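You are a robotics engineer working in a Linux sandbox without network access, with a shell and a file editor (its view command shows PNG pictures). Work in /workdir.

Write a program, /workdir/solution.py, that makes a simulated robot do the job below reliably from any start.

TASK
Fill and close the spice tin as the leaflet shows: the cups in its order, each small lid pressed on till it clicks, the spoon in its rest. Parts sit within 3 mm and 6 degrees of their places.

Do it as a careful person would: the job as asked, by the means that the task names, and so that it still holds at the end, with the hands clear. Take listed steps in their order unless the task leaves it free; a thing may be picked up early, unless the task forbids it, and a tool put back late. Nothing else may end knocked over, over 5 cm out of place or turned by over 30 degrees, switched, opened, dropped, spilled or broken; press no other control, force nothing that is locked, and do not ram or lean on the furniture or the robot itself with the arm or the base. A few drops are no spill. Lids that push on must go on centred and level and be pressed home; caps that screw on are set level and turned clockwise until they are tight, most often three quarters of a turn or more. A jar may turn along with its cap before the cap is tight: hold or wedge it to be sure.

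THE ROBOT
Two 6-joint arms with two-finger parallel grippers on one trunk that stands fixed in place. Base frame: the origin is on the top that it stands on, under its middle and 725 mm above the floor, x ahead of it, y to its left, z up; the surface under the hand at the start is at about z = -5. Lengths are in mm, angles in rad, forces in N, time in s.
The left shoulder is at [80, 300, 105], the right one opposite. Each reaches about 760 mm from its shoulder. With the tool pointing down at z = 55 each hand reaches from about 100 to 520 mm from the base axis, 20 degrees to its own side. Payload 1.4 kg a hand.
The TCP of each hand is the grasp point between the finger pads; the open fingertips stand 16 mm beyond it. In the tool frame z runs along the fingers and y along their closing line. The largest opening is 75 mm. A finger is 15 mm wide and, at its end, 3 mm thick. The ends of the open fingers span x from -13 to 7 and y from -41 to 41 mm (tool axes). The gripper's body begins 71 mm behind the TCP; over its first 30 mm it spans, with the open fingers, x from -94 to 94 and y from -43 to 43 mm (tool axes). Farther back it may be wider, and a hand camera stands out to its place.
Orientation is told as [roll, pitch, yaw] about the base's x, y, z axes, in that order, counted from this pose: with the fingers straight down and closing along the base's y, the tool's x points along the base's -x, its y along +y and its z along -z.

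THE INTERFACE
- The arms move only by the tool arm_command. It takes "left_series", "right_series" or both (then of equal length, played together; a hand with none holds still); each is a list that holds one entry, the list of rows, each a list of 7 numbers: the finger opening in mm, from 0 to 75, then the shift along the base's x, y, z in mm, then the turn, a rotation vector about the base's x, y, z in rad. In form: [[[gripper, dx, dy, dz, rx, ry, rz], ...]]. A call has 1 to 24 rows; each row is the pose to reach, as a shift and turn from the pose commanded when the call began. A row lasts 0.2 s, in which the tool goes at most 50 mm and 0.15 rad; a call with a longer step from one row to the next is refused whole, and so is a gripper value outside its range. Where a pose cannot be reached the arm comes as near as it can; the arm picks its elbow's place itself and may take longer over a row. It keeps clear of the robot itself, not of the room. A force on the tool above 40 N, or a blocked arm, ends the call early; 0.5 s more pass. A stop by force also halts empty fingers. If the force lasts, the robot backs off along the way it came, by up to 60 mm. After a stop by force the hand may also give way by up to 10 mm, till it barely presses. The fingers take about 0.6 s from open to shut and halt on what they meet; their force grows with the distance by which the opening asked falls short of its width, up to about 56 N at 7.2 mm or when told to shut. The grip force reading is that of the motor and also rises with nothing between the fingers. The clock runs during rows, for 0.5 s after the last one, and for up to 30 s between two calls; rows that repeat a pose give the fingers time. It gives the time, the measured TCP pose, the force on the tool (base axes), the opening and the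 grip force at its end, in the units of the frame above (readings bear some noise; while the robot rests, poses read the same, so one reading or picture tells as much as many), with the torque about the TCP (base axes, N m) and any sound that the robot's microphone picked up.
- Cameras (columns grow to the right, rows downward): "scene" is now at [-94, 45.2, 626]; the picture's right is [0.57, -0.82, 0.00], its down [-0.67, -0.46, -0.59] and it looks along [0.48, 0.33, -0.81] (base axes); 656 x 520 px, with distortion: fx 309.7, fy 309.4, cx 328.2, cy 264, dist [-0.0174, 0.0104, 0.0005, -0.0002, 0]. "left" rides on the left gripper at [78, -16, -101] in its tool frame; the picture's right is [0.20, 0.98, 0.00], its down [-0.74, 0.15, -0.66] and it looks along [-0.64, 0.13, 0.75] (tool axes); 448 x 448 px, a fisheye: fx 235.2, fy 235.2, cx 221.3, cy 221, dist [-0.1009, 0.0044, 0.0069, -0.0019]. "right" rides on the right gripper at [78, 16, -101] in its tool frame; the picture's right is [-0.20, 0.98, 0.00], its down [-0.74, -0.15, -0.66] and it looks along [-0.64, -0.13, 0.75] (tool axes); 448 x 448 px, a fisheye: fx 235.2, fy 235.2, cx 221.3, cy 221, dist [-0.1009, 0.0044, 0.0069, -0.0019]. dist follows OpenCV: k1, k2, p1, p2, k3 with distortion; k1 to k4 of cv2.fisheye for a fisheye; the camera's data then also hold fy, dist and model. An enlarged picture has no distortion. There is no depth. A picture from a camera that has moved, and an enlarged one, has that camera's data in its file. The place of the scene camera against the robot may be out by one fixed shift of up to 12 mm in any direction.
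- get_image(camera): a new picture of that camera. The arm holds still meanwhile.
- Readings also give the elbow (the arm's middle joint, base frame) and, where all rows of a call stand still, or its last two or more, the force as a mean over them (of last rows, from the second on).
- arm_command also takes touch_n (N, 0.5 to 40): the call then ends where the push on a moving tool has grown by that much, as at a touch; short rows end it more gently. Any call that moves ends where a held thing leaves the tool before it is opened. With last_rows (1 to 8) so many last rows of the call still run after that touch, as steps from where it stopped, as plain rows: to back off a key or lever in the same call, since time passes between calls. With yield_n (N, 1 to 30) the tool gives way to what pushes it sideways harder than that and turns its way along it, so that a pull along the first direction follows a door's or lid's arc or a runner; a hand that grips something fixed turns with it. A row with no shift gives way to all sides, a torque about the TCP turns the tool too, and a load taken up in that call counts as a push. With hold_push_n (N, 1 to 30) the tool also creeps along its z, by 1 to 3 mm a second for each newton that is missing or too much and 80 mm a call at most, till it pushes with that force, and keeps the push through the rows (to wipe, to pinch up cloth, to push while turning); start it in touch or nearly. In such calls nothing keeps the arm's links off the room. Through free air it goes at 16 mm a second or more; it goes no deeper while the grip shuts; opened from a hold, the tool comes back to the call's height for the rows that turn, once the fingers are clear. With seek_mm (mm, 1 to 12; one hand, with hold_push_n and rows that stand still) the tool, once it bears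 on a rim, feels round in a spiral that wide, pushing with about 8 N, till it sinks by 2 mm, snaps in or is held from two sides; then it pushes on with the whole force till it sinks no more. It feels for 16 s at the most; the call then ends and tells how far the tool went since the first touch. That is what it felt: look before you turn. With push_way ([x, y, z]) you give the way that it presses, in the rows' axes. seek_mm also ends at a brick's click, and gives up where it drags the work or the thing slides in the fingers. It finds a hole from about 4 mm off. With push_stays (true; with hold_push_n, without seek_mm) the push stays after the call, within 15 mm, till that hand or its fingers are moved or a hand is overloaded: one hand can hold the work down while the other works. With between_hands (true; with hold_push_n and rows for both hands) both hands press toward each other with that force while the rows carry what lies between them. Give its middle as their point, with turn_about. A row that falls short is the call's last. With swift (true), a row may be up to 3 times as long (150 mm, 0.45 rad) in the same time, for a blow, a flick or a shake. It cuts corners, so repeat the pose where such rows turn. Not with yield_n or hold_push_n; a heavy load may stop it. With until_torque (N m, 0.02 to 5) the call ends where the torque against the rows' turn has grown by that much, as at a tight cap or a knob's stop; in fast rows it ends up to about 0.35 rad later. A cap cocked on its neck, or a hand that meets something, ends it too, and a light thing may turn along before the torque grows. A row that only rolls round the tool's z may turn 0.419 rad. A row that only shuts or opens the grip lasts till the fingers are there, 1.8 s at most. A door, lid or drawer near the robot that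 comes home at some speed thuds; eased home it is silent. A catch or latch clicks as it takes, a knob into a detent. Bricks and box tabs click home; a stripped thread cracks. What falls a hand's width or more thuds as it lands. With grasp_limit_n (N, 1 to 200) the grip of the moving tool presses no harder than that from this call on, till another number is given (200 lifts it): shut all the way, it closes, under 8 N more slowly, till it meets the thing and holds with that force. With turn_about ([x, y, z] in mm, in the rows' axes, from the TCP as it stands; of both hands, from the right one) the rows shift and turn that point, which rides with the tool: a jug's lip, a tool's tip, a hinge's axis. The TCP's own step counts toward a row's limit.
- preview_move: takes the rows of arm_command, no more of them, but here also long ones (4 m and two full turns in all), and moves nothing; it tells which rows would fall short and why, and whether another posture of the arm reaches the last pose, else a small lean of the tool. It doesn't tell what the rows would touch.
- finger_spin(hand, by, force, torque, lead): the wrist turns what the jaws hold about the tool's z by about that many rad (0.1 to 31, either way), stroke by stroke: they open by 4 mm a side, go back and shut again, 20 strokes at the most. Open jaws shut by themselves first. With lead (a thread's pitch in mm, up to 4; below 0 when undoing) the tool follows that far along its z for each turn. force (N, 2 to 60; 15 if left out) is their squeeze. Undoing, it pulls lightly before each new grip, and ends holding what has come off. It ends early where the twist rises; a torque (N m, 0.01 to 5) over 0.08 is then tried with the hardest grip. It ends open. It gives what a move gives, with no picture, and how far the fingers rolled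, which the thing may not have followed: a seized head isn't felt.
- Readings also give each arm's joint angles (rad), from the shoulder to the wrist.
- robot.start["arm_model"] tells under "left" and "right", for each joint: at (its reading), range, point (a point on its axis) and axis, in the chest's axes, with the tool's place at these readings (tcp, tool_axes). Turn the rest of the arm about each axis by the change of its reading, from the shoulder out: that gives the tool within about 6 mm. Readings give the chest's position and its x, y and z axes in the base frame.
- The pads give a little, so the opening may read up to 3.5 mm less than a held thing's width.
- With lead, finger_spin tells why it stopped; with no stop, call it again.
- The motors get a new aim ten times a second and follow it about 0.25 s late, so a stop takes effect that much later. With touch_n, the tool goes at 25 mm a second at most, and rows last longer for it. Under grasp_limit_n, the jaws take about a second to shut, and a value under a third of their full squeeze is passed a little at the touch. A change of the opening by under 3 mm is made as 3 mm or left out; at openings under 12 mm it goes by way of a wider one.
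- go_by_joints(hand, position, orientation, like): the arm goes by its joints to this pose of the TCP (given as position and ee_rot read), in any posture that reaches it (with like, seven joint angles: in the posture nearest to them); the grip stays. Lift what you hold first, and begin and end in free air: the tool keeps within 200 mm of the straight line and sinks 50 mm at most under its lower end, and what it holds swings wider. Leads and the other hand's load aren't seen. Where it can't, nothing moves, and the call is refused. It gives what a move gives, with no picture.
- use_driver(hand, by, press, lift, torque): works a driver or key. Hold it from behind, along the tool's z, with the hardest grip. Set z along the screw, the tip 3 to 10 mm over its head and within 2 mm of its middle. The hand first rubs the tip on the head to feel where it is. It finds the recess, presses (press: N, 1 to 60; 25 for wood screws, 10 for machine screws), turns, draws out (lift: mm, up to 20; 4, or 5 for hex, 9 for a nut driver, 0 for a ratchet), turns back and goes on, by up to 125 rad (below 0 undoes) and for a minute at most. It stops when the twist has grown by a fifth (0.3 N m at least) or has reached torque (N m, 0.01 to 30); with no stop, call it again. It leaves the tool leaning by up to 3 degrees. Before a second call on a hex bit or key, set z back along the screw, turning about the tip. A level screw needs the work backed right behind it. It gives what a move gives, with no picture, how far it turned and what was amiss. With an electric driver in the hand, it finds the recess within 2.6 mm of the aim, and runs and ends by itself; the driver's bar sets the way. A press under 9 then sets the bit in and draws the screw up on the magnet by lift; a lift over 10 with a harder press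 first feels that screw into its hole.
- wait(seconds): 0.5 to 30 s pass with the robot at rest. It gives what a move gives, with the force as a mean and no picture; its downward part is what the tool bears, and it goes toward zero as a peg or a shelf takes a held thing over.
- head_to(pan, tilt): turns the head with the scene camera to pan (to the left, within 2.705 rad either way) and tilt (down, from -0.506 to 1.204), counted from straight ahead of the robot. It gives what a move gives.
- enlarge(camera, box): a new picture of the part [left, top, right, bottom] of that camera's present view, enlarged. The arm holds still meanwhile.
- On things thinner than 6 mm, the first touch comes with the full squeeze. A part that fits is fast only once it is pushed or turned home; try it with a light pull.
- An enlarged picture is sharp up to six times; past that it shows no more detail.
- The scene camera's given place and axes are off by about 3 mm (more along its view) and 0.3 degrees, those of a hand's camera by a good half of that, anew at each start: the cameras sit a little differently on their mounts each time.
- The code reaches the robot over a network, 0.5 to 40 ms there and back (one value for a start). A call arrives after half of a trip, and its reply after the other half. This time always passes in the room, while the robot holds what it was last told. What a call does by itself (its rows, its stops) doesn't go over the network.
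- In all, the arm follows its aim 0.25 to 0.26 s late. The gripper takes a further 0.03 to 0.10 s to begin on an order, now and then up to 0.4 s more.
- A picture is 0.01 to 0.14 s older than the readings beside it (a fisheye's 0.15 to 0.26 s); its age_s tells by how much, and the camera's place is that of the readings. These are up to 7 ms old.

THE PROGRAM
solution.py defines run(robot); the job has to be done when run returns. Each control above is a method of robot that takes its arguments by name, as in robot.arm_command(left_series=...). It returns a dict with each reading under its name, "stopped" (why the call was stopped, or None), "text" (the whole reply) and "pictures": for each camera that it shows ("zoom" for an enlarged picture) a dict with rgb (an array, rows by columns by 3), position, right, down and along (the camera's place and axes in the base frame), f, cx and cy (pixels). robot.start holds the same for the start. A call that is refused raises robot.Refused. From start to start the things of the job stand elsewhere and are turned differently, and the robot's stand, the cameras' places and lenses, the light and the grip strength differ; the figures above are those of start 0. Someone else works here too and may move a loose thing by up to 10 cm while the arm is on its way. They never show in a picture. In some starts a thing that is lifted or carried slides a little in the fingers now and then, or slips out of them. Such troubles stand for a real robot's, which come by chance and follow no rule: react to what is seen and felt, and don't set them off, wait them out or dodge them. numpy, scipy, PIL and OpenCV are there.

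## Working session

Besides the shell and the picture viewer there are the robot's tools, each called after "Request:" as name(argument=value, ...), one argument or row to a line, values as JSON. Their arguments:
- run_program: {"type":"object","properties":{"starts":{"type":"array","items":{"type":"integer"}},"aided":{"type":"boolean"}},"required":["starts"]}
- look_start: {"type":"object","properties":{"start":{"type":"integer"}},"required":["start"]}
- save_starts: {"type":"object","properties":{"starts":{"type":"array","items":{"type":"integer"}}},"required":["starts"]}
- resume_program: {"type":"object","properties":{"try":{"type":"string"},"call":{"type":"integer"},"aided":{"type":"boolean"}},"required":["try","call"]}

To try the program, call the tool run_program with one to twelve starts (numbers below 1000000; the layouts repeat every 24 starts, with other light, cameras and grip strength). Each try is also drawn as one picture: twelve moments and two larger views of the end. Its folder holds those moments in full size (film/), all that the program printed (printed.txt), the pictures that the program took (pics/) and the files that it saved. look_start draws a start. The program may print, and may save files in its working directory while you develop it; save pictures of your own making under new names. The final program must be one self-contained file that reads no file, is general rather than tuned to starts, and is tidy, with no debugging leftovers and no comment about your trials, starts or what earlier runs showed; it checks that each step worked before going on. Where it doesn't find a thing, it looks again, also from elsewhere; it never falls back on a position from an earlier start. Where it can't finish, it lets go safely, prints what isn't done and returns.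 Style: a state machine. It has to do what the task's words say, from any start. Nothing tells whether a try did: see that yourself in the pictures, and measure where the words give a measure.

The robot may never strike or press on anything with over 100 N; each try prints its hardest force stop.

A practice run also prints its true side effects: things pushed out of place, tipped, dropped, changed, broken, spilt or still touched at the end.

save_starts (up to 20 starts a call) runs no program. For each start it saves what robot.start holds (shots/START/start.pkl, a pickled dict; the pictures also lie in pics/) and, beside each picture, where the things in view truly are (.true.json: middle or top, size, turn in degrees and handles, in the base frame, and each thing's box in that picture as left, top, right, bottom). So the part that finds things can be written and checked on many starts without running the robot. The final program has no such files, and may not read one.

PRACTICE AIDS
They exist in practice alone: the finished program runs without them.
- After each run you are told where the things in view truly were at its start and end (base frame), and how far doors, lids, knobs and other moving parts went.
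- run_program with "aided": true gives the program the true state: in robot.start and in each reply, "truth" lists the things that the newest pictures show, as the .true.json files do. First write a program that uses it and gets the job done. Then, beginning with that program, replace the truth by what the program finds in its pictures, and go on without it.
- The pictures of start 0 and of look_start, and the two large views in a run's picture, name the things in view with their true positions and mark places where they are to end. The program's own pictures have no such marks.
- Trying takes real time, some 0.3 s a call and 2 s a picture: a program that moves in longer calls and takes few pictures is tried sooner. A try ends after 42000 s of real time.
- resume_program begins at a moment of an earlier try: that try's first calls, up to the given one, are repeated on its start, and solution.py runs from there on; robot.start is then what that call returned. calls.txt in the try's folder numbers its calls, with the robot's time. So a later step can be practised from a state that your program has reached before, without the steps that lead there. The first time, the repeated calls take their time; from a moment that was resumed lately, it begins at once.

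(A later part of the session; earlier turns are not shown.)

```bash
cd /workdir && cat src/a_geometry.py src/d_robot.py
```

```text
"""Fills and closes the spice tin as its leaflet shows.

The head camera finds the parts. One Kalman filter then keeps their poses, the errors of the arm
and the seats of both cameras, and is corrected by fitting the parts' edges to every picture.
A state machine takes each part, aligns it by sight, sets or presses it home and checks it.

Lengths are in mm and angles in rad. The work frame is the base frame with z = 0 on the mat.
The hand frame has its origin at the TCP, x away from the camera and z towards the wrist.
"""
import re
from contextlib import suppress
from dataclasses import dataclass, field
from enum import Enum, auto
from itertools import product

import cv2
import numpy as np
from scipy.optimize import linear_sum_assignment
from scipy.spatial import ConvexHull

# ---------------------------------------------------------------- rigid motions

UP = np.array([0.0, 0.0, 1.0])
DEG = np.pi / 180


def shift(x=0.0, y=0.0, z=0.0):
    pose = np.eye(4)
    pose[:3, 3] = x, y, z
    return pose


def turn(x=0.0, y=0.0, z=0.0):
    """The turn by this rotation vector."""
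    pose = np.eye(4)
    pose[:3, :3] = cv2.Rodrigues(np.array([x, y, z], float))[0]
    return pose


def motion(six):
    return shift(*six[:3]) @ turn(*six[3:])


def inverse(pose):
    back = np.eye(4)
    back[:3, :3] = pose[:3, :3].T
    back[:3, 3] = -pose[:3, 3] @ pose[:3, :3]
    return back


def carry(pose, points):
    return np.asarray(points, float) @ pose[:3, :3].T + pose[:3, 3]


def difference(target, source):
    """The shift and the rotation vector, in the outer axes, that lead from source to target."""
    spin = cv2.Rodrigues(target[:3, :3] @ source[:3, :3].T)[0].ravel()
    return np.r_[target[:3, 3] - source[:3, 3], spin]


def displaced(pose, six):
    """The pose shifted, and turned about its own origin, in the outer axes."""
    moved = turn(*six[3:]) @ pose
    moved[:3, 3] = pose[:3, 3] + six[:3]
    return moved


def heading(pose):
    return np.arctan2(-pose[0, 1], pose[1, 1])


def slant(pose):
    return np.arccos(np.clip(pose[2, 2], -1, 1))


def wrapped(angle, period=2 * np.pi):
    return (angle + period / 2) % period - period / 2


def unit(vectors):
    return vectors / (np.linalg.norm(vectors, axis=-1, keepdims=True) + 1e-12)


def circle(radius, z, count):
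    angles = np.arange(count) * 2 * np.pi / count
    return np.c_[radius * np.cos(angles), radius * np.sin(angles), np.full(count, float(z))]


# ---------------------------------------------------------------- the left arm and its hand

SHOULDER = np.array([60.0, 300.0, 105.0])
SHOULDER_OFFSET, UPPER_ARM, WRIST_DROP = 20.0, 264.0, 74.04
FOREARM, FOREARM_BEND = np.hypot(245, 60), np.arctan2(60, 245)
WRIST = np.array([44.0, 0.0, 166.3])
JOINT_RANGE = np.array([[-2.583, 3.019], [-1.536, 2.059], [0.6, 3.054],
                        [-1.536, 1.536], [0.035, 3.107], [-2.059, 2.059]])
CAMERA_SEAT = motion([-78.42, -15.28, 100.8, 1.6353, 2.0068, 0.751])
WIDE_OPEN = 75.0
TIP = -16.0


def links(q):
    """The frames of the shoulder, the elbow, the wrist's pitch joint and the hand."""
    shoulder = shift(*SHOULDER) @ turn(z=-q[0]) @ shift(x=SHOULDER_OFFSET) @ turn(y=q[1])
    elbow = shoulder @ shift(z=UPPER_ARM) @ turn(y=q[2] - FOREARM_BEND)
    pitch = elbow @ shift(z=FOREARM) @ turn(y=q[3] + FOREARM_BEND - np.pi)
    hand = pitch @ shift(z=-WRIST_DROP) @ turn(x=q[4] - np.pi / 2) @ turn(z=q[5]) @ shift(*-WRIST)
    return shoulder, elbow, pitch, hand


def joints_for(hand):
    """The joint angles for one or many poses of the hand; too far away, the elbow is straight."""
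    x, y, z = (hand[..., :3, :3] @ WRIST + hand[..., :3, 3] - SHOULDER).T
    bearing = np.arctan2(y, x)
    ahead, left, up = np.moveaxis(hand[..., :3, :3], (-2, -1), (0, 1))
    across = left * np.cos(bearing) - ahead * np.sin(bearing)
    pitch = np.arctan2(ahead[2] * np.cos(bearing) + left[2] * np.sin(bearing), up[2])
    out = np.hypot(x, y) - SHOULDER_OFFSET + WRIST_DROP * np.sin(pitch)
    high = z + WRIST_DROP * np.cos(pitch)
    cosine = (out ** 2 + high ** 2 - UPPER_ARM ** 2 - FOREARM ** 2) / (2 * UPPER_ARM * FOREARM)
    bend = np.arccos(np.clip(cosine, -1, 1))
    rise = np.arctan2(out, high) - np.arctan2(np.sin(bend), UPPER_ARM / FOREARM + np.cos(bend))
    elbow = bend + FOREARM_BEND
    return np.array([-bearing, rise, elbow, pitch + np.pi - rise - elbow,
                     np.arccos(np.clip(across[2], -1, 1)), np.arctan2(across[0], across[1])]).T


def finger_span(z):
    """The near and the far edge of a finger at this height of the hand frame."""
    return -5.2 - 0.08 * (z - TIP), 6.4 + 0.83 * (z - TIP)


def finger_points(opening, side, heights, across=2):
    """Points on the inner and the outer face of a finger at these heights of the hand frame."""
    points = []
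    for z in heights:
        thickness = np.interp(z, [TIP, 0, 12, 25, 50, 70], [2.7, 4.3, 6.3, 11.5, 27, 27])
        for x in np.linspace(*finger_span(z), across):
            points += [(x, side * opening / 2, z), (x, side * (opening / 2 + thickness), z)]
    return np.array(points)


def corners(xs, ys, zs):
    return np.array(list(product(xs, ys, zs)), float)


HAND_BODY = corners((-8, 43, 94), (-45, 0, 45), (71, 101))
HAND_CAMERA = carry(CAMERA_SEAT, corners((-14, 14), (-14, 14), (-26, 2)))
HAND_BULK = np.vstack([HAND_BODY, HAND_CAMERA])


# ---------------------------------------------------------------- the parts

@dataclass
class Edge:
    """A curve on a part. A rounded one shows only where it is the part's outline."""
    points: np.ndarray
    steps: np.ndarray
    outward: np.ndarray
    rounding: np.ndarray
    weight: np.ndarray

    def seen_from(self, eye):
        """Where the points appear from there, and which of them are edges at all."""
        side = unit(np.cross(self.steps, eye - self.points))
        facing = (side * self.outward).sum(1)
        return (self.points + (self.rounding * np.sign(facing))[:, None] * side,
                (self.rounding == 0) | (np.abs(facing) > 0.7))


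def edge(points, steps, outward, rounding, weight):
    ones = np.ones(len(points))
    return Edge(points, steps * ones[:, None], unit(outward * ones[:, None]),
                rounding * ones, weight * ones)


def ring(radius, z, weight=1.0, rounding=0.0, at=(0, 0, 0), facing=1):
    points = circle(radius, 0, max(20, int(np.pi * radius)))
    steps = (np.roll(points, -1, 0) - np.roll(points, 1, 0)) / 2
    return edge(points + at + z * UP, steps, unit(points) + facing * UP, rounding, weight)


def line(start, end, weight=1.0, rounding=0.0, outward=UP):
    span = np.subtract(end, start)
    count = max(3, int(np.linalg.norm(span) / 1.5))
    points = start + np.outer(np.arange(count) + 0.5, span / count)
    return edge(points, span / count, np.array(outward, float), rounding, weight)


def joined(edges):
    return Edge(*(np.concatenate(column) for column in zip(*(vars(e).values() for e in edges))))


@dataclass(eq=False)
class Shape:
    """A kind of part, with its origin under the middle of its key circle."""
    radius: float
    height: float
    key: tuple             # radius and height of the circle by which it is found
    edges: Edge
    tubes: list            # its solid: x, inner radius, outer radius, bottom, top
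    period: float = 0.0    # the turn after which it looks the same; 0 if it is round
    marks: Edge = None     # the edges that tell its spin
    sure_match: float = 0.62
    floors: tuple = (0, 14, 34)    # the heights at which it is sought once it has been lost


CUP_HEIGHT, FILL_HEIGHT, TIN_HEIGHT, TIN_FLOOR, TIN_INSIDE = 34.0, 24.0, 64.0, 4.0, 91.0
SMALL_PLUG, BIG_PLUG, BIG_LID_TOP = 5.0, 6.0, 11.0
STUD_CIRCLE, CUP_CIRCLE, LEAFLET_X = 34.64, 60.0, 215.0
REST_X, REST_TOP, SPOON_MIDDLE = -52.0, 15.0, -29.0


def stud_edges():
    return [ring(4.6, TIN_FLOOR + 1, 0.6, at=at) for at in circle(STUD_CIRCLE, 0, 6)]


def rest_edges():
    edges = []
    for end, (wide, long) in product((-1, 1), ((14.9, 44.3), (17.2, 46.6))):
        path = [(REST_X + x, end * y, REST_TOP)
                for x, y in ((-wide, 18), (-wide, long), (wide, long), (wide, 18))]
        edges += [line(a, b, 0.7) for a, b in zip(path, path[1:])]
    return edges


def handle_edges():
    edges = []
    for rise in (-1, 1):
        z = 5.6 + 3.8 * rise
        edges += [line((-67, 3.5 * side, z), (-14, 3.5 * side, z), 1.0, 2.0, (0, side, rise))
                  for side in (-1, 1)]
        edges.append(line((-68, -3, z), (-68, 3, z), 2.0, 2.0, (-1, 0, rise)))
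    return edges


TIN = Shape(94, TIN_HEIGHT, (92.5, TIN_HEIGHT),
            joined([ring(94, 62.8, 0.7), ring(92.8, TIN_HEIGHT), ring(TIN_INSIDE, TIN_HEIGHT),
                    ring(TIN_INSIDE, TIN_FLOOR, 0.3), *stud_edges()]),
            [(0, TIN_INSIDE, 93.2, 0, TIN_HEIGHT)], 60 * DEG, joined(stud_edges()), floors=(0,))
CUP = Shape(29, CUP_HEIGHT, (28, CUP_HEIGHT),
            joined([ring(29, CUP_HEIGHT), ring(26.8, CUP_HEIGHT), ring(29, 30, 0.7),
                    ring(26.8, FILL_HEIGHT, 0.3), ring(29, 5, 0.5)]),
            [(0, 26.8, 29, FILL_HEIGHT, CUP_HEIGHT), (0, 0, 29, 0, FILL_HEIGHT)])
SMALL_LID = Shape(28.6, 21, (28.6, 8),
                  joined([ring(28.6, 8), ring(21.9, 8), ring(4.8, 19.2, 1.0, 2.0),
                          ring(4.7, 8.8, 0.5, 2.0, facing=-1)]),
                  [(0, 0, 28.6, SMALL_PLUG, 8), (0, 0, 6.4, 8, 20)],
                  sure_match=0.78, floors=(0, 14, 34, 46))
BIG_LID = Shape(95, 33, (94.5, 9.5),
                joined([ring(95, 8.5), ring(93.3, BIG_LID_TOP, 0.7), ring(11.8, 31, 1.5, 2.0),
                        *rest_edges()]),
                [(0, 0, 94, BIG_PLUG, 10), (0, 0, 13, 17, 32)], 2 * np.pi, joined(rest_edges()))
SPOON = Shape(12, 11, (11, 11),
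              joined([ring(12, 11), ring(10, 11, 0.5), *handle_edges()]),
              [(0, 0, 9, 0, 10)] + [(x, 0, 4.5, 1, 10) for x in range(-64, -10, 8)],
              2 * np.pi, joined(handle_edges()), sure_match=0.7, floors=(0, 69))
SHAPES = TIN, CUP, SMALL_LID, BIG_LID, SPOON
# ---------------------------------------------------------------- moving and looking

class Setback(Exception):
    """A step did not go as it should."""


class Arm:
    """Moves the left hand to true poses. Every move counts from the pose that is read."""
    SWIFT, GENTLE, SLOW = 42.0, 20.0, 7.0
    ROW_TURN = 0.135
    ROWS = 22
    FIRM_TOUCH, HARDEST_PUSH = 10.0, 33.0

    def __init__(self, robot, scene):
        self.robot, self.scene = robot, scene
        self.asked_opening = WIDE_OPEN
        self.clicked = False
        self.take(robot.start)

    def take(self, reply):
        roll, pitch, yaw = reply["left_ee_rot"]
        read = shift(*reply["left_position"]) @ turn(z=yaw) @ turn(y=pitch) @ turn(x=roll)
        self.scene.hand_moved(joints_for(read), reply["left_opening"])
        self.push = reply["left_ft_force"][2]

    def pose(self):
        return self.scene.pose(self.scene.hand)

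    def command(self, steps, **options):
        rows = [[float(self.asked_opening), *map(float, step)] for step in steps]
        try:
            reply = self.robot.arm_command(left_series=[rows], **options)
        except self.robot.Refused as refusal:
            raise Setback(f"a move was refused: {refusal}") from refusal
        self.take(reply)
        self.clicked |= bool(re.search(r"heard:.*(snap|click)", reply["text"]))
        if "force" in (reply["stopped"] or ""):
            self.bump()
        if reply["stopped"] or "out of reach" in reply["text"]:
            raise Setback(f"a move ended early: {reply['stopped'] or 'out of reach'}")

    def bump(self):
        self.scene.bumps.append(self.pose())
        raise Setback("something is in the way")

    def set_fingers(self, opening, squeeze=None):
        wait = 2 + int(abs(opening - self.scene.opening) / 25)
        self.asked_opening = opening
        self.command(np.zeros((wait, 6)), **({"grasp_limit_n": squeeze} if squeeze else {}))

    def paced(self, path, pace):
        """One pose for each row along the path, starting and ending at half the pace."""
        steps = np.array([difference(b, a) for a, b in zip(path, path[1:])])
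        lengths = np.maximum(np.linalg.norm(steps[:, :3], axis=1) / pace,
                             np.linalg.norm(steps[:, 3:], axis=1) / self.ROW_TURN) + 1e-9
        count = int(np.ceil(lengths.sum()))
        shares = np.r_[(np.arange(count) + 0.5) / count, 1] if lengths.sum() > 0.5 else [1]
        marks = np.interp(shares, np.r_[0, lengths.cumsum()] / lengths.sum(), range(len(path)))
        indices = np.minimum(marks.astype(int), len(steps) - 1)
        return [displaced(path[i], (mark - i) * steps[i]) for i, mark in zip(indices, marks)]

    def follow(self, *legs):
        """Goes along the legs, each a list of poses and a pace, and comes to rest."""
        rows = [links(self.scene.joints)[-1]]
        for poses, pace in legs:
            path = [links(self.scene.read_joints(pose))[-1] for pose in poses]
            rows += self.paced(rows[-1:] + path, pace)
        while len(rows) > 1:
            steps = [difference(row, rows[0]) for row in rows[1:self.ROWS + 1]]
            rows = rows[len(steps):]
            self.command(steps + steps[-1:] * (2 if len(rows) == 1 else 0))

    def go(self, pose, pace=GENTLE):
        self.follow(([pose], pace))

    def press_till_click(self, pose):
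        """Pushes down over that pose in small steps, and eases off after a click or a hard push."""
        home, pushed = links(self.scene.read_joints(pose))[-1], np.zeros(6)
        with suppress(Setback):
            while not self.clicked and self.push < self.HARDEST_PUSH and pushed[2] > -30:
                step = 0.6 * difference(home, links(self.scene.joints)[-1])
                step[2] = -2
                pushed += step
                self.command([step] * 3)
            self.command([-pushed * share for share in (0.25, 0.5, 0.7, 0.7)])

    def lower_to_touch(self):
        depths = np.linspace(0, self.pose()[2, 3] + TIP, self.ROWS)
        with suppress(Setback):
            self.command(np.outer(depths, [0, 0, -1, 0, 0, 0]), touch_n=self.FIRM_TOUCH)

    def raised(self, pose, height):
        """The pose lifted to that height, or as near to it as the arm reaches."""
        poses = np.array([shift(z=rise) @ pose
                          for rise in np.linspace(max(height - pose[2, 3], 0), 0, 30)])
        in_reach = joint_margin(self.scene.read_joints(poses)) > 0.03
        return poses[in_reach.argmax()] if in_reach.any() else pose

    def swing(self, start, end, height):
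        """A way round the arm's foot from start to end, at that height where the arm reaches it."""
        joints = joints_for(np.array([start, end]))
        offsets = np.array([start[:3, 3], end[:3, 3]]) - SHOULDER
        polar = np.c_[np.hypot(*offsets[:, :2].T), np.arctan2(offsets[:, 1], offsets[:, 0])]
        poses = []
        for share in np.linspace(0, 1, 17)[1:-1]:
            mix = np.array([1 - share, share])
            pose, (radius, bearing) = links(mix @ joints)[-1], mix @ polar
            outward = turn(z=bearing)[:3, 0]
            pose[:3, 3] = SHOULDER + radius * outward + (offsets[:, 2].min() - 5) * UP
            while own_clearance(self.scene, pose) < 6:
                pose[:3, 3] += 3 * outward
            poses.append(self.raised(pose, max(height, mix @ offsets[:, 2] + SHOULDER[2])))
        return poses + [end]

    def travel(self, goal, height):
        """Goes straight up, across with the TCP at that height or more, and straight down."""
        start, end = self.raised(self.pose(), height), self.raised(goal, height)
        self.follow(([start], self.GENTLE), (self.swing(start, end, height), self.SWIFT),
                    ([goal], self.GENTLE))


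class Eyes:
    """Takes enlarged pictures with the hand's and the head's camera."""
    HEAD = {"pan": 0.5, "tilt": 0.95}

    def __init__(self, robot, scene):
        self.robot, self.scene = robot, scene
        robot.head_to(**self.HEAD)
        self.whole = robot.get_image(camera="scene")["pictures"]["scene"]

    def enlarged(self, camera, box):
        data = self.robot.enlarge(camera=camera.name, box=box)["pictures"]["zoom"]
        return self.scene.picture(data, camera)

    def from_hand(self, point=None):
        """A picture of the fingertips and what lies round them, reaching back to the point."""
        camera = self.scene.hand_camera
        top = min(55 + 2.5 * slant(self.scene.pose(self.scene.hand)) / DEG, 120)
        if point is not None:
            _, y, depth = carry(inverse(self.scene.pose(camera)), point)
            top = np.clip(150 + 235 * np.arctan2(y, depth), 45, top)
        return self.enlarged(camera, [100, int(top), 340, int(top) + 225])

    def from_head(self, point, radius):
        """A picture of all that lies within the radius of the point."""
        whole = self.whole
        x, y, depth = (np.subtract(point, whole["position"]) @ whole[axis]
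                       for axis in ("right", "down", "along"))
        half = whole["f"] * radius / depth * np.hypot(1, np.array([x, y]) / depth)
        middle = np.array([whole["cx"], whole["cy"]]) + whole["f"] * np.array([x, y]) / depth
        middle = middle.clip(half, np.array(whole["rgb"].shape[1::-1]) - half - 1)
        box = [int(value) for value in (*(middle - half), *(middle + half))]
        return self.enlarged(self.scene.head_camera, box)
```

```bash
cd /workdir && cat src/b_sight.py | head -330
```

```text
# ---------------------------------------------------------------- pictures

class Picture:
    """An enlarged, undistorted picture and its edges."""
    BINS = 12

    def __init__(self, data, camera):
        self.camera = camera
        self.rgb = np.ascontiguousarray(data["rgb"])
        self.f = data["f"]
        self.centre = np.array([data["cx"], data["cy"]]) - 0.5
        self.size = np.array(self.rgb.shape[1::-1])
        lab = cv2.cvtColor(self.rgb.astype(np.float32) / 255, cv2.COLOR_RGB2Lab)
        self.lab = cv2.GaussianBlur(lab, (0, 0), 0.7)
        self.gx, self.gy = cv2.Scharr(self.lab, -1, 1, 0) / 32, cv2.Scharr(self.lab, -1, 0, 1) / 32
        along = (self.gx ** 2 - self.gy ** 2).sum(2)
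        skew = 2 * (self.gx * self.gy).sum(2)
        angle, strength = np.arctan2(skew, along) / 2, 100 * np.sqrt(np.hypot(along, skew))
        edges = cv2.Canny((strength * np.cos(angle)).astype(np.int16),
                          (strength * np.sin(angle)).astype(np.int16), 130, 260, L2gradient=True)
        rows, columns = np.nonzero(edges)
        self.distances = np.empty((self.BINS, *edges.shape), np.float32)
        for index in range(self.BINS):
            alike = np.abs(np.sin(angle[rows, columns] - index * np.pi / self.BINS)) < 0.3
            blank = np.ones(edges.shape, np.uint8)
            blank[rows[alike], columns[alike]] = 0
            self.distances[index] = cv2.distanceTransform(blank, cv2.DIST_L2, 3)

    def pixels(self, points):
        """The pixels of points that are given in the camera's frame."""
        return self.centre + self.f * points[..., :2] / np.maximum(points[..., 2:], 1e-3)

    def holds(self, pixels):
        return ((pixels > 3) & (pixels < self.size - 4)).all(-1)

    def colours(self, pixels):
        columns, rows = np.rint(pixels).clip(0, self.size - 1).astype(int).T
        return self.lab[rows, columns]

    def miss(self, pixels, normals, cap):
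        """How far each pixel is from an edge with that normal, as a share of cap."""
        bins = np.rint(np.arctan2(normals[..., 1], normals[..., 0]) / np.pi * self.BINS)
        columns = np.rint(pixels[..., 0].clip(0, self.size[0] - 1)).astype(np.int32)
        rows = np.rint(pixels[..., 1].clip(0, self.size[1] - 1)).astype(np.int32)
        return np.minimum(self.distances[bins.astype(np.int32) % self.BINS, rows, columns] / cap, 1)

    def nearest_edge(self, pixels, normals, reach):
        """The offset along each normal to the nearest edge across it, and that edge's strength."""
        offsets = np.arange(-np.ceil(reach) - 1, np.ceil(reach) + 1.1, 0.5)
        spots = (pixels[:, None] + offsets[:, None] * normals[:, None]).astype(np.float32)
        gx, gy = (cv2.remap(g, spots, None, cv2.INTER_CUBIC) for g in (self.gx, self.gy))
        nx, ny = normals[:, None, :1], normals[:, None, 1:]
        across = np.linalg.norm(gx * nx + gy * ny, axis=2)
        along = np.linalg.norm(gy * nx - gx * ny, axis=2)[:, 2:-2]
        before, here, after = across[:, :-4], across[:, 2:-2], across[:, 4:]
        peak = (here >= across[:, 1:-3]) & (here > across[:, 3:-1]) & (here > 1.2)
        peak &= (here > np.maximum(before, after)) & (along < here / 2)
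        nudge = (before - after) / np.minimum(before - 2 * here + after, -1e-6) / 2
        found = np.where(peak, offsets[2:-2] + nudge.clip(-0.5, 0.5), 99.0)
        nearest = np.arange(len(pixels)), np.abs(found).argmin(1)
        return found[nearest], here[nearest]


def behind_tube(points, eye, tube, slack=0.25):
    """Tells for each point whether the upright tube stands between it and the eye."""
    x, inner, outer, bottom, top = tube
    start, way = points[:, :2] - (x, 0), eye - points
    rise = np.where(np.abs(way[:, 2]) < 1e-6, 1e-6, way[:, 2])
    ends = (np.array([[bottom + slack], [top - slack]]) - points[:, 2]) / rise
    first, last = ends.min(0).clip(0, 1), ends.max(0).clip(0, 1)
    closest = (-(start * way[:, :2]).sum(1) / ((way[:, :2] ** 2).sum(1) + 1e-9)).clip(first, last)
    radii = [np.hypot(*(start + t[:, None] * way[:, :2]).T) for t in (closest, first, last)]
    return (last > first) & (radii[0] < outer - slack) & (np.maximum(*radii[1:]) > inner + slack)


def behind_hull(points, eye, planes, slack=0.8):
    """Tells for each point whether the convex body stands between it and the eye."""
    outside = points @ planes[:, :3].T + planes[:, 3] - slack
    rate = (eye - points) @ planes[:, :3].T + 1e-12
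    crossing = -outside / rate
    enter = np.where(rate < 0, crossing, 0).max(1).clip(0, None)
    return enter < np.where(rate > 0, crossing, 1).min(1)


def arm_hulls(joints, hand, opening):
    """Convex bodies that cover the fingers, the hand and the arm, each as a list of planes."""
    bodies = [carry(hand, finger_points(opening, side, heights))
              for side in (-1, 1) for heights in ((TIP, 12), (12, 50, 70))]
    bracket = np.vstack([HAND_CAMERA, corners((20, 30), (-14, 14), (120, 145))])
    bodies += [carry(hand, HAND_BODY), carry(hand, corners((10, 78), (-34, 34), (100, 200)))]
    shoulder, elbow, pitch, _ = links(joints)
    bodies += [carry(shoulder, corners((-28, 28), (-30, 30), (-60, UPPER_ARM + 30))),
               carry(elbow, corners((-25, 35), (-45, 45), (-35, 70))),
               carry(elbow, np.vstack([corners((-85, -20), (-45, 45), (0, 60)),
                                       corners((-30, 30), (-34, 34), (FOREARM + 30,))])),
               carry(pitch, corners((-35, 70), (-35, 35), (-105, 30))), carry(hand, bracket)]
    return [ConvexHull(body).equations for body in bodies]


# ---------------------------------------------------------------- the model of the scene

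@dataclass(eq=False)
class Frame:
    """A pose that the filter keeps, relative to its parent."""
    name: str
    slot: slice
    shape: Shape = None
    parent: "Frame" = None
    local: np.ndarray = field(default_factory=lambda: np.eye(4))
    known: bool = False    # it has been found, and not been missed since
    unsure: bool = False   # it may have moved by more than the width of a rim
    sightings: int = 0
    last_heading: float = 0.0
    colours: dict = field(default_factory=dict)    # what each camera saw

    def root(self):
        return self if self.parent is None else self.parent.root()

    def located(self):
        return self.known and (self.parent is None or self.parent.located())


@dataclass
class Trace:
    """The points of a part's edges that a picture should show, in the part's frame."""
    points: np.ndarray
    steps: np.ndarray
    weight: np.ndarray
    in_view: float


@dataclass
class Fit:
    """A correction of the filter, and the share of each part's edges that it explains."""
    change: np.ndarray
    covariance: np.ndarray
    match: dict


def spread(flat, high, tilt, spin):
    return np.array([flat, flat, high, tilt * DEG, tilt * DEG, spin * DEG])


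class Scene:
    """An error-state Kalman filter over the arm's errors and a tree of frames."""
    ARM_SPREAD = np.r_[[0.02] * 3, [0.045] * 3, 10, 10, 8, 0.015, 0.03, 0.01, 0.012, 0.01, 0.01]
    PLAY = spread(0.8, 0.45, 0.25, 0.25)
    ASTRAY, SHOVED = spread(4, 3, 5, 4), spread(5, 0.3, 0.2, 0.5)
    GOOD_MATCH, FULL_VIEW = 0.55, 0.75

    def __init__(self):
        self.arm_errors = np.zeros(len(self.ARM_SPREAD))
        self.covariance = np.diag(self.ARM_SPREAD ** 2)
        self.frames, self.parts = [], []
        self.bumps = []    # the poses in which the hand has met something
        self.joints, self.opening = None, WIDE_OPEN
        self.random = np.random.default_rng(0)
        self.hand = self.add("hand", self.PLAY)
        self.hand.known = True
        self.hand_camera = self.add("left", spread(1.7, 2, 0.2, 0.2), self.hand, CAMERA_SEAT)
        self.head_camera = self.add("scene", spread(6, 7, 0.35, 0.35))

    def add(self, name, sigma, parent=None, local=np.eye(4)):
        start = len(self.covariance)
        frame = Frame(name, slice(start, start + 6), parent=parent, local=local)
        self.covariance = np.pad(self.covariance, (0, 6))
        self.covariance[frame.slot, frame.slot] = np.diag(sigma ** 2)
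        self.frames.append(frame)
        return frame

    def add_part(self, name, shape):
        part = self.add(name, self.ASTRAY)
        part.shape = shape
        self.parts.append(part)
        return part

    def known_parts(self):
        return [part for part in self.parts if part.located()]

    def bears_parts(self, part):
        return any(other.parent is part for other in self.parts)

    # The arm's errors: joint offsets, sag, and the pose of its foot.

    @staticmethod
    def joint_errors(errors, q):
        upper, fore = np.sin(q[..., 1:2]), np.sin(q[..., 1:2] + q[..., 2:3] - FOREARM_BEND) - 1
        return (errors[:6] + upper * [0, errors[12], 0, 0, 0, 0]
                + fore * [0, errors[13], errors[14], 0, 0, 0])

    @staticmethod
    def foot(errors):
        return shift(*SHOULDER) @ motion(errors[6:12]) @ shift(*-SHOULDER)

    def true_hand(self, joints, change=0.0):
        errors = self.arm_errors + change
        return self.foot(errors) @ links(joints + self.joint_errors(errors, joints))[-1]

    def read_joints(self, hand):
        """What the joints read when the hand truly has this pose."""
        true = joints_for(inverse(self.foot(self.arm_errors)) @ hand @ inverse(self.hand.local))
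        return true - self.joint_errors(self.arm_errors, true - self.arm_errors[:6])

    # Poses and their uncertainty.

    def pose(self, frame, change=None):
        if frame is None:
            return np.eye(4)
        local = frame.local if change is None else frame.local @ motion(change[frame.slot])
        if frame is self.hand:
            errors = 0.0 if change is None else change[:len(self.arm_errors)]
            return self.true_hand(self.joints, errors) @ local
        return self.pose(frame.parent, change) @ local

    def twists(self, frame):
        """How the frame moves, as a twist in the work frame, with each number of the state."""
        if frame is None:
            return np.zeros((6, len(self.covariance)))
        twists, pose = self.twists(frame.parent), self.pose(frame)
        axes = pose[:3, :3]
        twists[:, frame.slot] = np.block([[axes, np.cross(pose[:3, 3], axes.T).T],
                                          [0 * axes, axes]])
        if frame is self.hand:
            back = inverse(self.true_hand(self.joints))
            for index, step in enumerate(np.eye(len(self.arm_errors)) * 1e-6):
                rate = (self.true_hand(self.joints, step) @ back - np.eye(4)) * 1e6
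                twists[:, index] = *rate[:3, 3], rate[2, 1], rate[0, 2], rate[1, 0]
        return twists

    def fade(self, frame, keep, sigma):
        """Keeps that share of what is known about the frame and adds new uncertainty."""
        self.covariance[frame.slot] *= keep
        self.covariance[:, frame.slot] *= keep
        self.covariance[frame.slot, frame.slot] += np.diag(sigma ** 2)

    def loosen(self, part, sigma):
        self.fade(part, 1.0, sigma)
        part.unsure |= bool(sigma[0] > 1)

    def put(self, part, pose, sigma, parent=None):
        part.parent, part.local = parent, inverse(self.pose(parent)) @ pose
        self.fade(part, 0.0, sigma)
        part.unsure = True

    def make_root(self, part, sigma):
        """Lets the part's parent ride on the part, by which it is tracked from now on."""
        parent, pose, under = part.parent, self.pose(part), self.pose(part.parent)
        self.put(part, pose, sigma)
        self.put(parent, under, sigma / 10, part)

    def hand_moved(self, joints, opening):
        """Takes new readings; the farther the arm went, the less is known of its play."""
        travel = 1.0 if self.joints is None else np.abs(joints - self.joints).max()
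        keep = 0.85 * np.exp(-travel / 0.4)
        self.hand.local = motion(keep * difference(self.hand.local, np.eye(4)))
        self.fade(self.hand, keep, self.PLAY * np.sqrt(1 - keep ** 2))
        self.joints, self.opening = joints, opening

    def accept(self, fit):
        self.arm_errors = self.arm_errors + fit.change[:len(self.arm_errors)]
        for frame in self.frames:
            frame.local = frame.local @ motion(fit.change[frame.slot])
        self.covariance = (fit.covariance + fit.covariance.T) / 2
        for part in fit.match:
            part.known, part.unsure, part.last_heading = True, False, heading(self.pose(part))
            part.sightings += 1

    # Fitting edges.

    def hidden(self, points, eye, parts, change=None, by_arm=True):
        hidden = np.zeros(len(points), bool)
        middle = points.mean(0)
        way, size = unit(middle - eye), np.linalg.norm(points - middle, axis=1).max()
        for part in parts:
            pose = self.pose(part, change)
            if np.linalg.norm(np.cross(pose[:3, 3] - eye, way)) < size + part.shape.radius + 64:
                back = inverse(pose)
                for tube in part.shape.tubes:
                    hidden |= behind_tube(carry(back, points), carry(back, eye), tube)
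        for planes in self.hulls if by_arm else ():
            if (planes[:, :3] @ eye + planes[:, 3]).max() > 8:
                hidden |= behind_hull(points, eye, planes)
        return hidden

    def trace(self, picture, part, change=None):
        edges, pose = part.shape.edges, self.pose(part, change)
        camera = self.pose(picture.camera, change)
        eye = camera[:3, 3]
        points, shows = edges.seen_from(carry(inverse(pose), eye))
        shows &= ~self.hidden(carry(pose, points), eye, [part], change, by_arm=False)
        whole = edges.weight[shows].sum()
        to_camera = inverse(camera) @ pose
        pixels = picture.pixels(carry(to_camera, points))
        shows &= picture.holds(pixels)
        if shows.any():
            others = [other for other in self.known_parts() if other is not part]
            shows[shows] = ~self.hidden(carry(pose, points[shows]), eye, others, change)
        length = np.linalg.norm(picture.pixels(carry(to_camera, points + edges.steps)) - pixels,
                                axis=1)
        weight = edges.weight * np.minimum(length / 6, 1)
        return Trace(points[shows], edges.steps[shows], weight[shows],
                     edges.weight[shows].sum() / max(whole, 1))

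    def projection(self, picture, part, trace, change):
        """The trace's pixels and normals, and how the pixels move with a twist of the part."""
        pose, camera = self.pose(part, change), self.pose(picture.camera, change)
        to_camera = inverse(camera) @ pose
        seen = carry(to_camera, trace.points)
        pixels = picture.pixels(seen)
        ahead = unit(picture.pixels(carry(to_camera, trace.points + 0.05 * trace.steps)) - pixels)
        slope = (pixels - picture.centre)[:, :, None] * camera[:3, 2]
        pull = (picture.f * camera[:3, :2].T - slope) / np.maximum(seen[:, 2], 1)[:, None, None]
        flow = np.concatenate([pull, np.cross(carry(pose, trace.points)[:, None], pull)], axis=2)
        return pixels, ahead[:, ::-1] * (1, -1), flow

    def rough_change(self, picture, traces, twists):
        """Searches the six ways in which the picture is least certain for the best overlay."""
        views = [(*self.projection(picture, part, trace, None), trace.weight, twists[part])
                 for part, trace in traces.items()]
        pixels, normals, weight = (np.concatenate([view[i] for view in views]) for i in (0, 1, 3))
        flow = np.concatenate([view[2] @ view[4] for view in views])
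        count = min(len(weight), 220)
        some = np.searchsorted(np.cumsum(weight), (np.arange(count) + 0.5) / count * weight.sum())
        pixels, normals, root = pixels[some], normals[some], np.linalg.cholesky(self.covariance)
        across = np.einsum("ij,ijk->ik", normals, flow[some]) @ root
        basis = root @ np.linalg.eigh(across.T @ across)[1][:, -6:]
        moves = (flow[some] @ basis).reshape(-1, 6).T.astype(np.float32)
        doubt = np.linalg.norm(across) / np.sqrt(count)
        crowd = int(np.clip(100 * doubt, 300, 1500))
        tries = np.vstack([np.zeros(6), 1.2 * self.random.normal(size=(2 * crowd, 6))])
```

```bash
cd /workdir && cat src/b_sight.py | tail -n +331; cat src/c_plan.py
```

```text
        for cap in np.geomspace(np.clip(doubt, 3, 12), 2, 11):
            moved = pixels + (tries.astype(np.float32) @ moves).reshape(len(tries), -1, 2)
            cost = picture.miss(moved, normals, cap).mean(1) + 0.002 * (tries ** 2).sum(1)
            best = tries[np.argsort(cost)[:max(25, crowd // 25)]]
            jitter = self.random.normal(size=(crowd, len(best))) @ (best - best.mean(0))
            tries = np.vstack([best, best[self.random.integers(len(best), size=crowd)]
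                               + 0.65 * jitter / np.sqrt(len(best))])
        return basis @ best[0]

    def fit(self, picture, parts, start=None):
        """Fits the parts' edges to the picture, leaving the filter as it is."""
        def traces_at(change):
            traces = {part: self.trace(picture, part, change) for part in parts}
            return {part: trace for part, trace in traces.items() if len(trace.points) > 8}

        camera = self.twists(picture.camera)
        twists = {part: self.twists(part) - camera for part in parts}
        prior = np.linalg.inv(self.covariance)
        match, change = dict.fromkeys(parts, 0.0), start
        if change is None:
            traces = traces_at(None)
            change = self.rough_change(picture, traces, twists) if traces else np.zeros(len(prior))
        traces = traces_at(change)
        for reach in (5, 4, 3, 2.4, 2, 2):
            information, pull = prior.copy(), -prior @ change
            for part, trace in traces.items():
                pixels, normals, flow = self.projection(picture, part, trace, change)
                offset, strength = picture.nearest_edge(pixels, normals, reach)
                weight = trace.weight * np.clip(1 - (offset / reach) ** 2, 0, 1) ** 2
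                weight *= 0.5 * np.minimum(strength / 4, 1)
                rows = np.einsum("ij,ijk->ik", normals, flow)
                information += twists[part].T @ (rows.T @ (rows * weight[:, None])) @ twists[part]
                pull += twists[part].T @ (rows.T @ (weight * offset))
                scale = np.linalg.norm(rows[:, :3], axis=1)
                near = np.abs(offset) < np.clip(0.3 * scale, 1.2, 2)
                burnt_out = ~near & (picture.colours(pixels)[:, 0] > 97)
                match[part] = np.average(near, weights=trace.weight * (1 - 0.7 * burnt_out))
            change = change + np.linalg.solve(information, pull)
        return Fit(change, np.linalg.inv(information), match)

    def picture(self, data, camera):
        """Takes in a new picture, with the pose that the robot gives for its camera."""
        given = shift(*data["position"])
        left, _, right = np.linalg.svd(np.c_[data["right"], data["down"], data["along"]])
        given[:3, :3] = left @ right
        if camera is self.hand_camera:
            self.joints = joints_for(given @ inverse(CAMERA_SEAT))
        elif not camera.known:
            camera.local, camera.known = given, True
        self.hulls = arm_hulls(self.joints, self.pose(self.hand), self.opening)
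        return Picture(data, camera)

    def observe(self, picture):
        """Corrects the filter by a picture; gives the match of the parts that it shows,
        and how much should have been in view of those that it lacks."""
        traces = {part: self.trace(picture, part) for part in self.known_parts()}
        expected = [part for part, trace in traces.items()
                    if trace.in_view > 0.15 and trace.weight.sum() > 12]
        steady = [part for part in expected if not part.unsure and part.parent is not self.hand]
        seen = {}
        if steady:
            fit = self.fit(picture, steady)
            good = [part for part in steady if fit.match[part] > self.GOOD_MATCH + 0.1]
            if good:
                fit = fit if good == steady else self.fit(picture, good, fit.change)
                self.accept(fit)
                seen.update(fit.match)
        lacking = {}
        expected.sort(key=lambda part: (part.parent is not None, -traces[part].weight.sum()))
        for part in expected:
            plain = traces[part].in_view > 0.4 or traces[part].weight.sum() > 80
            if part not in seen:
                seen.update(self.fit_alone(picture, part, plain and part.root() not in lacking))
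            if part not in seen and plain:
                lacking[part] = traces[part].in_view
            if part in seen and part.parent is None and traces[part].in_view > self.FULL_VIEW:
                self.study(picture, part)
        return seen, lacking

    def study(self, picture, part):
        """Uses a full view of a loose part for its colour, or for a check of its spin."""
        if part.shape is CUP:
            self.note_colour(picture, part)
        if part.shape.marks and not self.bears_parts(part):
            spin = self.best_spin(picture, part, by=0.2)
            if spin:
                self.put(part, part.local @ turn(z=spin), spread(1, 0.2, 0.1, 3))
                self.fit_alone(picture, part)

    def fit_alone(self, picture, part, around=False):
        """Fits one part where it is expected or, if that fails, somewhere around there."""
        fit = self.fit(picture, [part])
        if around and fit.match[part] < self.GOOD_MATCH + 0.15:
            before = self.covariance.copy()
            handled = part.unsure or part.parent is self.hand
            self.fade(part, 1.0, self.ASTRAY if handled else self.SHOVED)
            wider = self.fit(picture, [part])
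            self.covariance = before
            if wider.match[part] > fit.match[part] + 0.12:
                fit = wider
        if fit.match[part] < self.GOOD_MATCH:
            return {}
        self.accept(fit)
        return fit.match

    # Finding parts anywhere in a picture.

    def circles(self, picture, shape, floor):
        """Places on the level floor where the picture shows the shape's key circle, best first."""
        camera = self.pose(picture.camera)
        radius, height = shape.key
        grid = np.dstack(np.meshgrid(*(np.arange(0, size, 2.0) for size in picture.size)))
        rays = np.dstack([(grid - picture.centre) / picture.f, np.ones(grid.shape[:2])])
        depth = (floor + height - camera[2, 3]) / np.minimum(rays @ camera[2, :3], -0.15)
        centres = (rays * depth[..., None]).astype(np.float32)
        rim = (circle(radius, 0, 24) @ camera[:3, :3]).astype(np.float32)
        cap = np.clip(0.07 * picture.f * radius / np.abs(depth), 2.5, 8)
        cost = np.ones(depth.shape, np.float32)
        for rows in np.array_split(np.arange(len(cost)), 12):
            pixels = picture.pixels(centres[rows, :, None] + rim)
            normals = (np.roll(pixels, 1, 2) - np.roll(pixels, -1, 2))[..., ::-1] * (1, -1)
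            miss = picture.miss(pixels, normals, cap[rows, :, None])
            cost[rows] = np.where(picture.holds(pixels), miss, 0.8).mean(2)
        least = (cost == cv2.erode(cost, np.ones((7, 7)))) & (cost < 0.62)
        least &= (depth > 0) & (picture.f > 0.85 * depth)
        best = np.argsort(cost[least])[:60]
        return carry(camera, centres[least][best]) - height * UP

    def best_spin(self, picture, part, change=None, by=0.0):
        """The turn about the part's axis that fits its marks best, if it is better by so much."""
        marks, half = part.shape.marks, part.shape.period / 2
        to_camera = inverse(self.pose(picture.camera, change)) @ self.pose(part, change)

        def cost(spin):
            pose = to_camera @ turn(z=spin)
            points, shows = marks.seen_from(inverse(pose)[:3, 3])
            pixels = picture.pixels(carry(pose, points))
            ahead = picture.pixels(carry(pose, points + marks.steps)) - pixels
            miss = picture.miss(pixels, ahead[:, ::-1] * (1, -1), 4.0)
            return np.where(picture.holds(pixels), miss, 0.9)[shows].mean()

        spin = min(np.arange(-half, half, 1.5 * DEG), key=cost)
        return spin if cost(spin) < cost(0) - by else 0.0

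    def note_colour(self, picture, cup):
        """Notes the Lab colour of the cup's spice and of its paint, which is alike."""
        camera, pose = self.pose(picture.camera), self.pose(cup)
        rings = (10, FILL_HEIGHT), (20, FILL_HEIGHT), (29.5, 10), (29.5, 17), (29.5, 24)
        points = carry(pose, np.vstack([circle(radius, z, 30) for radius, z in rings]))
        pixels = picture.pixels(carry(inverse(camera), points))
        shows = picture.holds(pixels) & ~self.hidden(points, camera[:3, 3], self.known_parts())
        if shows.sum() > 40 or not cup.colours:
            colour = np.median(picture.colours(pixels[shows] if shows.any() else pixels), axis=0)
            cup.colours.setdefault(picture.camera.name, []).append(colour)

    def colour(self, cup):
        """The cup's colour as the hand's camera sees it, or would see it."""
        def seen(part, camera):
            return np.median(part.colours[camera.name], axis=0)

        if self.hand_camera.name in cup.colours:
            return seen(cup, self.hand_camera)
        casts = [seen(part, self.hand_camera) - seen(part, self.head_camera)
                 for part in self.parts if len(part.colours) == 2]
        return seen(cup, self.head_camera) + sum(casts) / max(len(casts), 1)

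    def taken(self, spot, shape):
        """Tells whether a known part, or the leaflet behind the tin, stands at that spot."""
        for part in self.known_parts():
            x, y, z = carry(inverse(self.pose(part)), spot)
            if part.shape is TIN and x > LEAFLET_X:
                return True
            sizes = sorted([shape.radius, part.shape.radius])
            within = TIN in (shape, part.shape) and np.hypot(x, y) < sizes[1] - sizes[0] + 3
            level = 8 - shape.height < z < part.shape.height - 8
            if np.hypot(x, y) < sum(sizes) - 8 and level and not within:
                return True
        return False

    def mimicked(self, spot, shape, eye):
        """Tells whether a known part, nearer or farther, looks from there like one at the spot."""
        way = spot + shape.key[1] * UP - eye
        for part in self.known_parts():
            other = carry(self.pose(part), part.shape.key[1] * UP) - eye
            scale = (way[2] / shape.key[0]) / (other[2] / part.shape.key[0])
            in_line = np.linalg.norm(np.cross(way, unit(other))) < 0.3 * shape.radius
            if in_line and 0.7 < scale < 1.4 and abs(way[2] - other[2]) > 12:
                return True
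        return False

    def try_at(self, picture, part, spot, sigma):
        """Puts the part at the spot and gives its fit there, if that leaves no doubt."""
        self.put(part, shift(*spot) @ turn(z=part.last_heading), sigma)
        if self.trace(picture, part).in_view < 0.4:
            return None
        if part.shape.marks and not self.bears_parts(part):
            centred = None if part.shape is SPOON else self.fit(picture, [part]).change
            part.local = part.local @ turn(z=self.best_spin(picture, part, centred))
        trust = min(self.trace(picture, part).in_view / 0.7, 1)
        if trust < 0.7:
            return None
        fit = self.fit(picture, [part])
        return fit if trust * fit.match[part] > part.shape.sure_match else None

    def search(self, picture, sigma, on_the_mat):
        """Looks all over the picture for the parts that are not known."""
        def missing(shape):
            return [part for part in self.parts if part.shape is shape and not part.known]

        finds, eye = [], self.pose(picture.camera)[:3, 3]
        for shape in filter(missing, SHAPES):
            count = 4 + sum(part.shape is shape for part in self.parts)
            for floor in shape.floors[:1] if on_the_mat else shape.floors:
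                spots = [spot for spot in self.circles(picture, shape, floor)
                         if not self.taken(spot, shape) and not self.mimicked(spot, shape, eye)]
                for spot in spots[:count]:
                    fit = self.try_at(picture, missing(shape)[0], spot, sigma)
                    if fit:
                        finds.append((min(fit.match.values()), shape, spot))
        for cup in missing(CUP):
            if cup.sightings < 3 or len(missing(CUP)) > 1:
                cup.colours = {}
        for _, shape, spot in sorted(finds, key=lambda find: -find[0]):
            if missing(shape) and not self.taken(spot, shape):
                self.adopt(picture, missing(shape)[0], spot, sigma)

    def adopt(self, picture, part, spot, sigma):
        """Makes the part known at the spot, if it fits there."""
        fit = self.try_at(picture, part, spot, sigma)
        if fit:
            self.fade(part, 1.0, spread(30, 0, 0, 10 * (part.shape.period > 0)))
            if self.bears_parts(part):
                self.fade(part, 0.0, spread(30, 1, 0.2, 1))
            self.accept(self.fit(picture, [part], fit.change))
            part.sightings = 1
            if part.shape is CUP and not part.colours:
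                self.note_colour(picture, part)
# ---------------------------------------------------------------- choosing a grip

@dataclass
class Grip:
    """The hand's poses in the part's frame before and after closing, and its opening before."""
    cost: float
    reach: np.ndarray
    hold: np.ndarray
    opening: float = WIDE_OPEN


@dataclass
class Handling:
    """How a kind of part is held and put in its place."""
    width: float               # where it is gripped
    squeeze: float
    openings: tuple            # for coming down on it: the usual one, and the one for tight places
    stages: tuple              # the heights over its seat at which it is aligned
    grips: list
    overtravel: float = 1.2    # how far under its seat the soft arm is sent to set it down
    slides: tuple = (0,)       # how far it may slide down by itself where the fingers can't follow
    freedom: tuple = (1,) * 6  # how freely it shifts along and turns about its axes when held


def grip_pose(lean, x, z):
    """The hand with this lean, and the end of its fingers at x, reaching down to z."""
    return shift(x, 0, z + 5 * abs(np.sin(lean))) @ turn(y=-lean) @ shift(-0.6, 0, -TIP)


def cup_grips():
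    """Grips on the cup's outside; the longer the line of contact, the better."""
    wall = np.outer(np.arange(12, CUP_HEIGHT, 0.25), UP)
    grips = []
    for lean, x, depth in product(range(0, 45, 4), range(-6, 7), (10, 12, 15, 20)):
        pose = grip_pose(lean * DEG, x, CUP_HEIGHT - depth)
        across, _, high = carry(inverse(pose), wall).T
        near, far = finger_span(high)
        inside = np.clip(np.minimum(across - near, far - across) / 2 - 0.5, 0, 1) * (high > TIP)
        contact = 0.25 * inside.sum()
        if contact > 5:
            grips.append(Grip(25 / contact + (lean / 50) ** 2, pose, pose))
    return grips


def small_lid_grips():
    grips = []
    for lean in range(0, 41, 4):
        pose = grip_pose(lean * DEG, 0.05 * lean - 1, 9.5)
        grips.append(Grip(((lean - 8) / 20) ** 2, pose, pose))
    return grips


def big_lid_grips():
    grips = []
    for lean, spin in product(range(0, 41, 5), range(0, 360, 10)):
        pose = turn(z=spin * DEG) @ grip_pose(lean * DEG, 0, 15)
        grips.append(Grip(((lean - 15) / 20) ** 2, pose, pose))
    return grips


def spoon_grips():
    """Grips on the handle, best with the bowl on the camera's side. Far away, the fingers
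    close askew, which turns the spoon square to them."""
    grips = []
    for lean, skew, x, way in product(range(0, 46, 5), range(-50, 51, 10), (-32, -44, -56),
                                      (0, 180)):
        reach, hold = (shift(x) @ turn(z=spin * DEG) @ grip_pose(lean * DEG, 0, 2)
                       for spin in (way + skew, way))
        cost = ((lean - 12) / 25) ** 2 + (skew / 15) ** 2 + ((x + 32) / 20) ** 2
        grips.append(Grip(cost + 2 * (way == 0), reach, hold))
    return grips


HANDLING = {
    CUP: Handling(58, 22, (WIDE_OPEN, 62), (38, 12), cup_grips(), slides=(0, 4, 7, 10, 13)),
    SMALL_LID: Handling(14, 45, (40, 24), (9,), small_lid_grips()),
    BIG_LID: Handling(28, 50, (60, 40), (18, 10), big_lid_grips(), overtravel=5),
    SPOON: Handling(11, 22, (60, 19), (8,), spoon_grips(), freedom=(1, 0.25, 0.7, 0.2, 0.4, 0.25)),
}
HOVER, LOW_LIFT, CLEAR_AIR = 36.0, 48.0, 14.0
SPINS = np.array([turn(z=spin * DEG) for spin in range(0, 360, 5)])
FINGER_END, FINGER_ROOT = (-16, -13, -10, -7, -4, 0, 4, 8, 12, 16, 20, 25, 30, 36), (43, 50, 60, 70)
STOPOVERS = (-50, 190), (-50, -190), (80, 180)
OWN_COLUMNS = (SHOULDER[:2], 80.0), ((0, 0), 60.0)


def joint_margin(joints):
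    return np.minimum(joints - JOINT_RANGE[:, 0], JOINT_RANGE[:, 1] - joints).min(-1)


def carry_many(poses, points):
    return points @ poses[..., :3, :3].swapaxes(-1, -2) + poses[..., None, :3, 3]


def likeness(hands, other):
    """1 for a pose of the hand that is the other one, falling to 0 for those far from it."""
    apart = np.linalg.norm(carry_many(hands - other, HAND_BULK), axis=-1).mean(-1)
    return np.exp(-(apart / 40) ** 2)


def own_clearance(scene, hands):
    """How far the hand stays from the arm's foot and from the head's pole."""
    hands = inverse(scene.foot(scene.arm_errors)) @ hands
    points = carry_many(hands, HAND_BULK)[..., :2]
    return np.min([np.linalg.norm(points - middle, axis=-1).min(-1) - radius
                   for middle, radius in OWN_COLUMNS], axis=0)


class Site:
    """The surroundings of a pose of a part, on which the hand comes straight down."""

    def __init__(self, scene, part, pose, rise=LOW_LIFT):
        self.scene, self.part, self.pose, self.rise = scene, part, pose, rise
        self.handling = HANDLING[part.shape]
        self.spins = SPINS[:1] if part.shape.period else SPINS
        self.to_tin = inverse(scene.pose(scene.parts[0]))
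        self.tubes = []
        for other in scene.known_parts():
            where = scene.pose(other)
            if other is not part and np.linalg.norm((where - pose)[:2, 3]) < 260:
                self.tubes += [(carry(where, (x, 0, top)), inner or -np.inf, outer)
                               for x, inner, outer, _, top in other.shape.tubes]

    def clearance(self, points):
        """The least gap between each set of points and the parts around."""
        gap = np.full(len(points), 99.0)
        span = np.linalg.norm(points[..., :2] - self.pose[:2, 3], axis=-1).max()
        for top, inner, outer in self.tubes:
            low = points[:, points[..., 2].min(0) < top[2] + 12] - top
            if low.size and np.linalg.norm(top[:2] - self.pose[:2, 3]) < span + outer + 12:
                radius = np.hypot(low[..., 0], low[..., 1])
                beside = np.maximum(inner - radius, radius - outer)
                gap = np.minimum(gap, np.maximum(beside, low[..., 2]).min(1))
        return gap

    def blindness(self, hands):
        """How much of the place under the fingers the tin's wall hides from the camera."""
        cameras = carry(self.to_tin, (hands @ CAMERA_SEAT)[:, :3, 3])
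        tips = carry(self.to_tin, (hands @ shift(z=TIP))[:, :3, 3])
        return np.mean([behind_tube(tips + z * UP, cameras, TIN.tubes[0])
                        for z in range(-30, 10, 5)], axis=0)

    def costs(self, poses, opening, height=0.0):
        """The cost of the hand that high over these poses in the part's frame, by pose and spin."""
        hands = (shift(z=height) @ self.pose @ self.spins @ np.array(poses)[:, None])
        hands = hands.reshape(-1, 4, 4)
        margin = np.minimum(*(joint_margin(self.scene.read_joints(shift(z=rise) @ hands))
                              for rise in (0, self.rise - height)))
        own = own_clearance(self.scene, hands)
        possible = (margin > 0.02) & (own > 0)
        costs = np.full(len(hands), np.inf)
        if possible.any():
            hands, margin, own = hands[possible], margin[possible], own[possible]
            ends, roots = (np.vstack([finger_points(opening, side, heights, 5) for side in (-1, 1)])
                           for heights in (FINGER_END, FINGER_ROOT))
            bulk = carry_many(hands, np.vstack([roots, HAND_BULK]))
            gap = np.min([self.clearance(carry_many(hands, ends)), self.clearance(bulk) - 6,
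                          bulk[..., 2].min(1) - 6], axis=0)
            costs[possible] = (12 * np.exp(-margin / 0.04) + ((15 - own).clip(0) / 8) ** 2
                               + (joints_for(hands)[:, 5] / 2.5) ** 2 + 2 * self.blindness(hands)
                               + np.where(gap > -1, 20 * np.exp(-gap / 1.5), np.inf)
                               + 6 * sum(likeness(hands, bump) for bump in self.scene.bumps))
        return costs.reshape(len(poses), -1)

    def taking(self, reaches):
        """The cost of taking the part from here, by opening, pose and spin."""
        return np.array([self.costs(reaches, opening) + extra
                         for extra, opening in enumerate(self.handling.openings)])

    def placing(self, holds):
        """The cost of setting the part down here, by slide, pose and spin."""
        return np.array([self.costs(holds, self.handling.openings[1], slide) + (slide / 6) ** 2
                         for slide in self.handling.slides])


def plan_grip(source, target):
    """The best grip for taking a part from one site to another, or None."""
    grips = sorted(source.handling.grips, key=lambda grip: grip.cost)
    best, bound, count = None, np.inf, 1500 // len(source.spins)
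    for batch in (grips[first:first + count] for first in range(0, len(grips), count)):
        placing = target.placing([grip.hold for grip in batch]).min((0, 2))
        costs = (source.taking([grip.reach for grip in batch])
                 + (placing + [grip.cost for grip in batch])[:, None])
        if costs.min() < bound:
            opening, index, spin = np.unravel_index(costs.argmin(), costs.shape)
            grip, spin, bound = batch[index], source.spins[spin], costs.min()
            best = Grip(bound, spin @ grip.reach, spin @ grip.hold,
                        source.handling.openings[opening])
    return best


def plan_route(source, target):
    """The grip for a part, and a stopover on the mat if it should be taken anew from there."""
    scene, part = source.scene, source.part
    best = plan_grip(source, target), None
    bound = best[0].cost - 6 if best[0] else np.inf
    if bound > 0 and (part.shape.period or bound == np.inf):
        spots = [scene.pose(scene.parts[0]) @ shift(*spot) for spot in STOPOVERS]
        free = [spot for spot in spots
                if Site(scene, part, spot).clearance(carry(spot, circle(45, 0, 24))[None]) > 0]
        for spot, spin in product(free[:2], SPINS[::4] if part.shape.period else SPINS[:1]):
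            stopover = Site(scene, part, spot @ spin)
            first, second = plan_grip(source, stopover), plan_grip(stopover, target)
            if first and second and second.cost + first.cost / 4 < bound:
                best, bound = (first, stopover), second.cost + first.cost / 4
    return best
```

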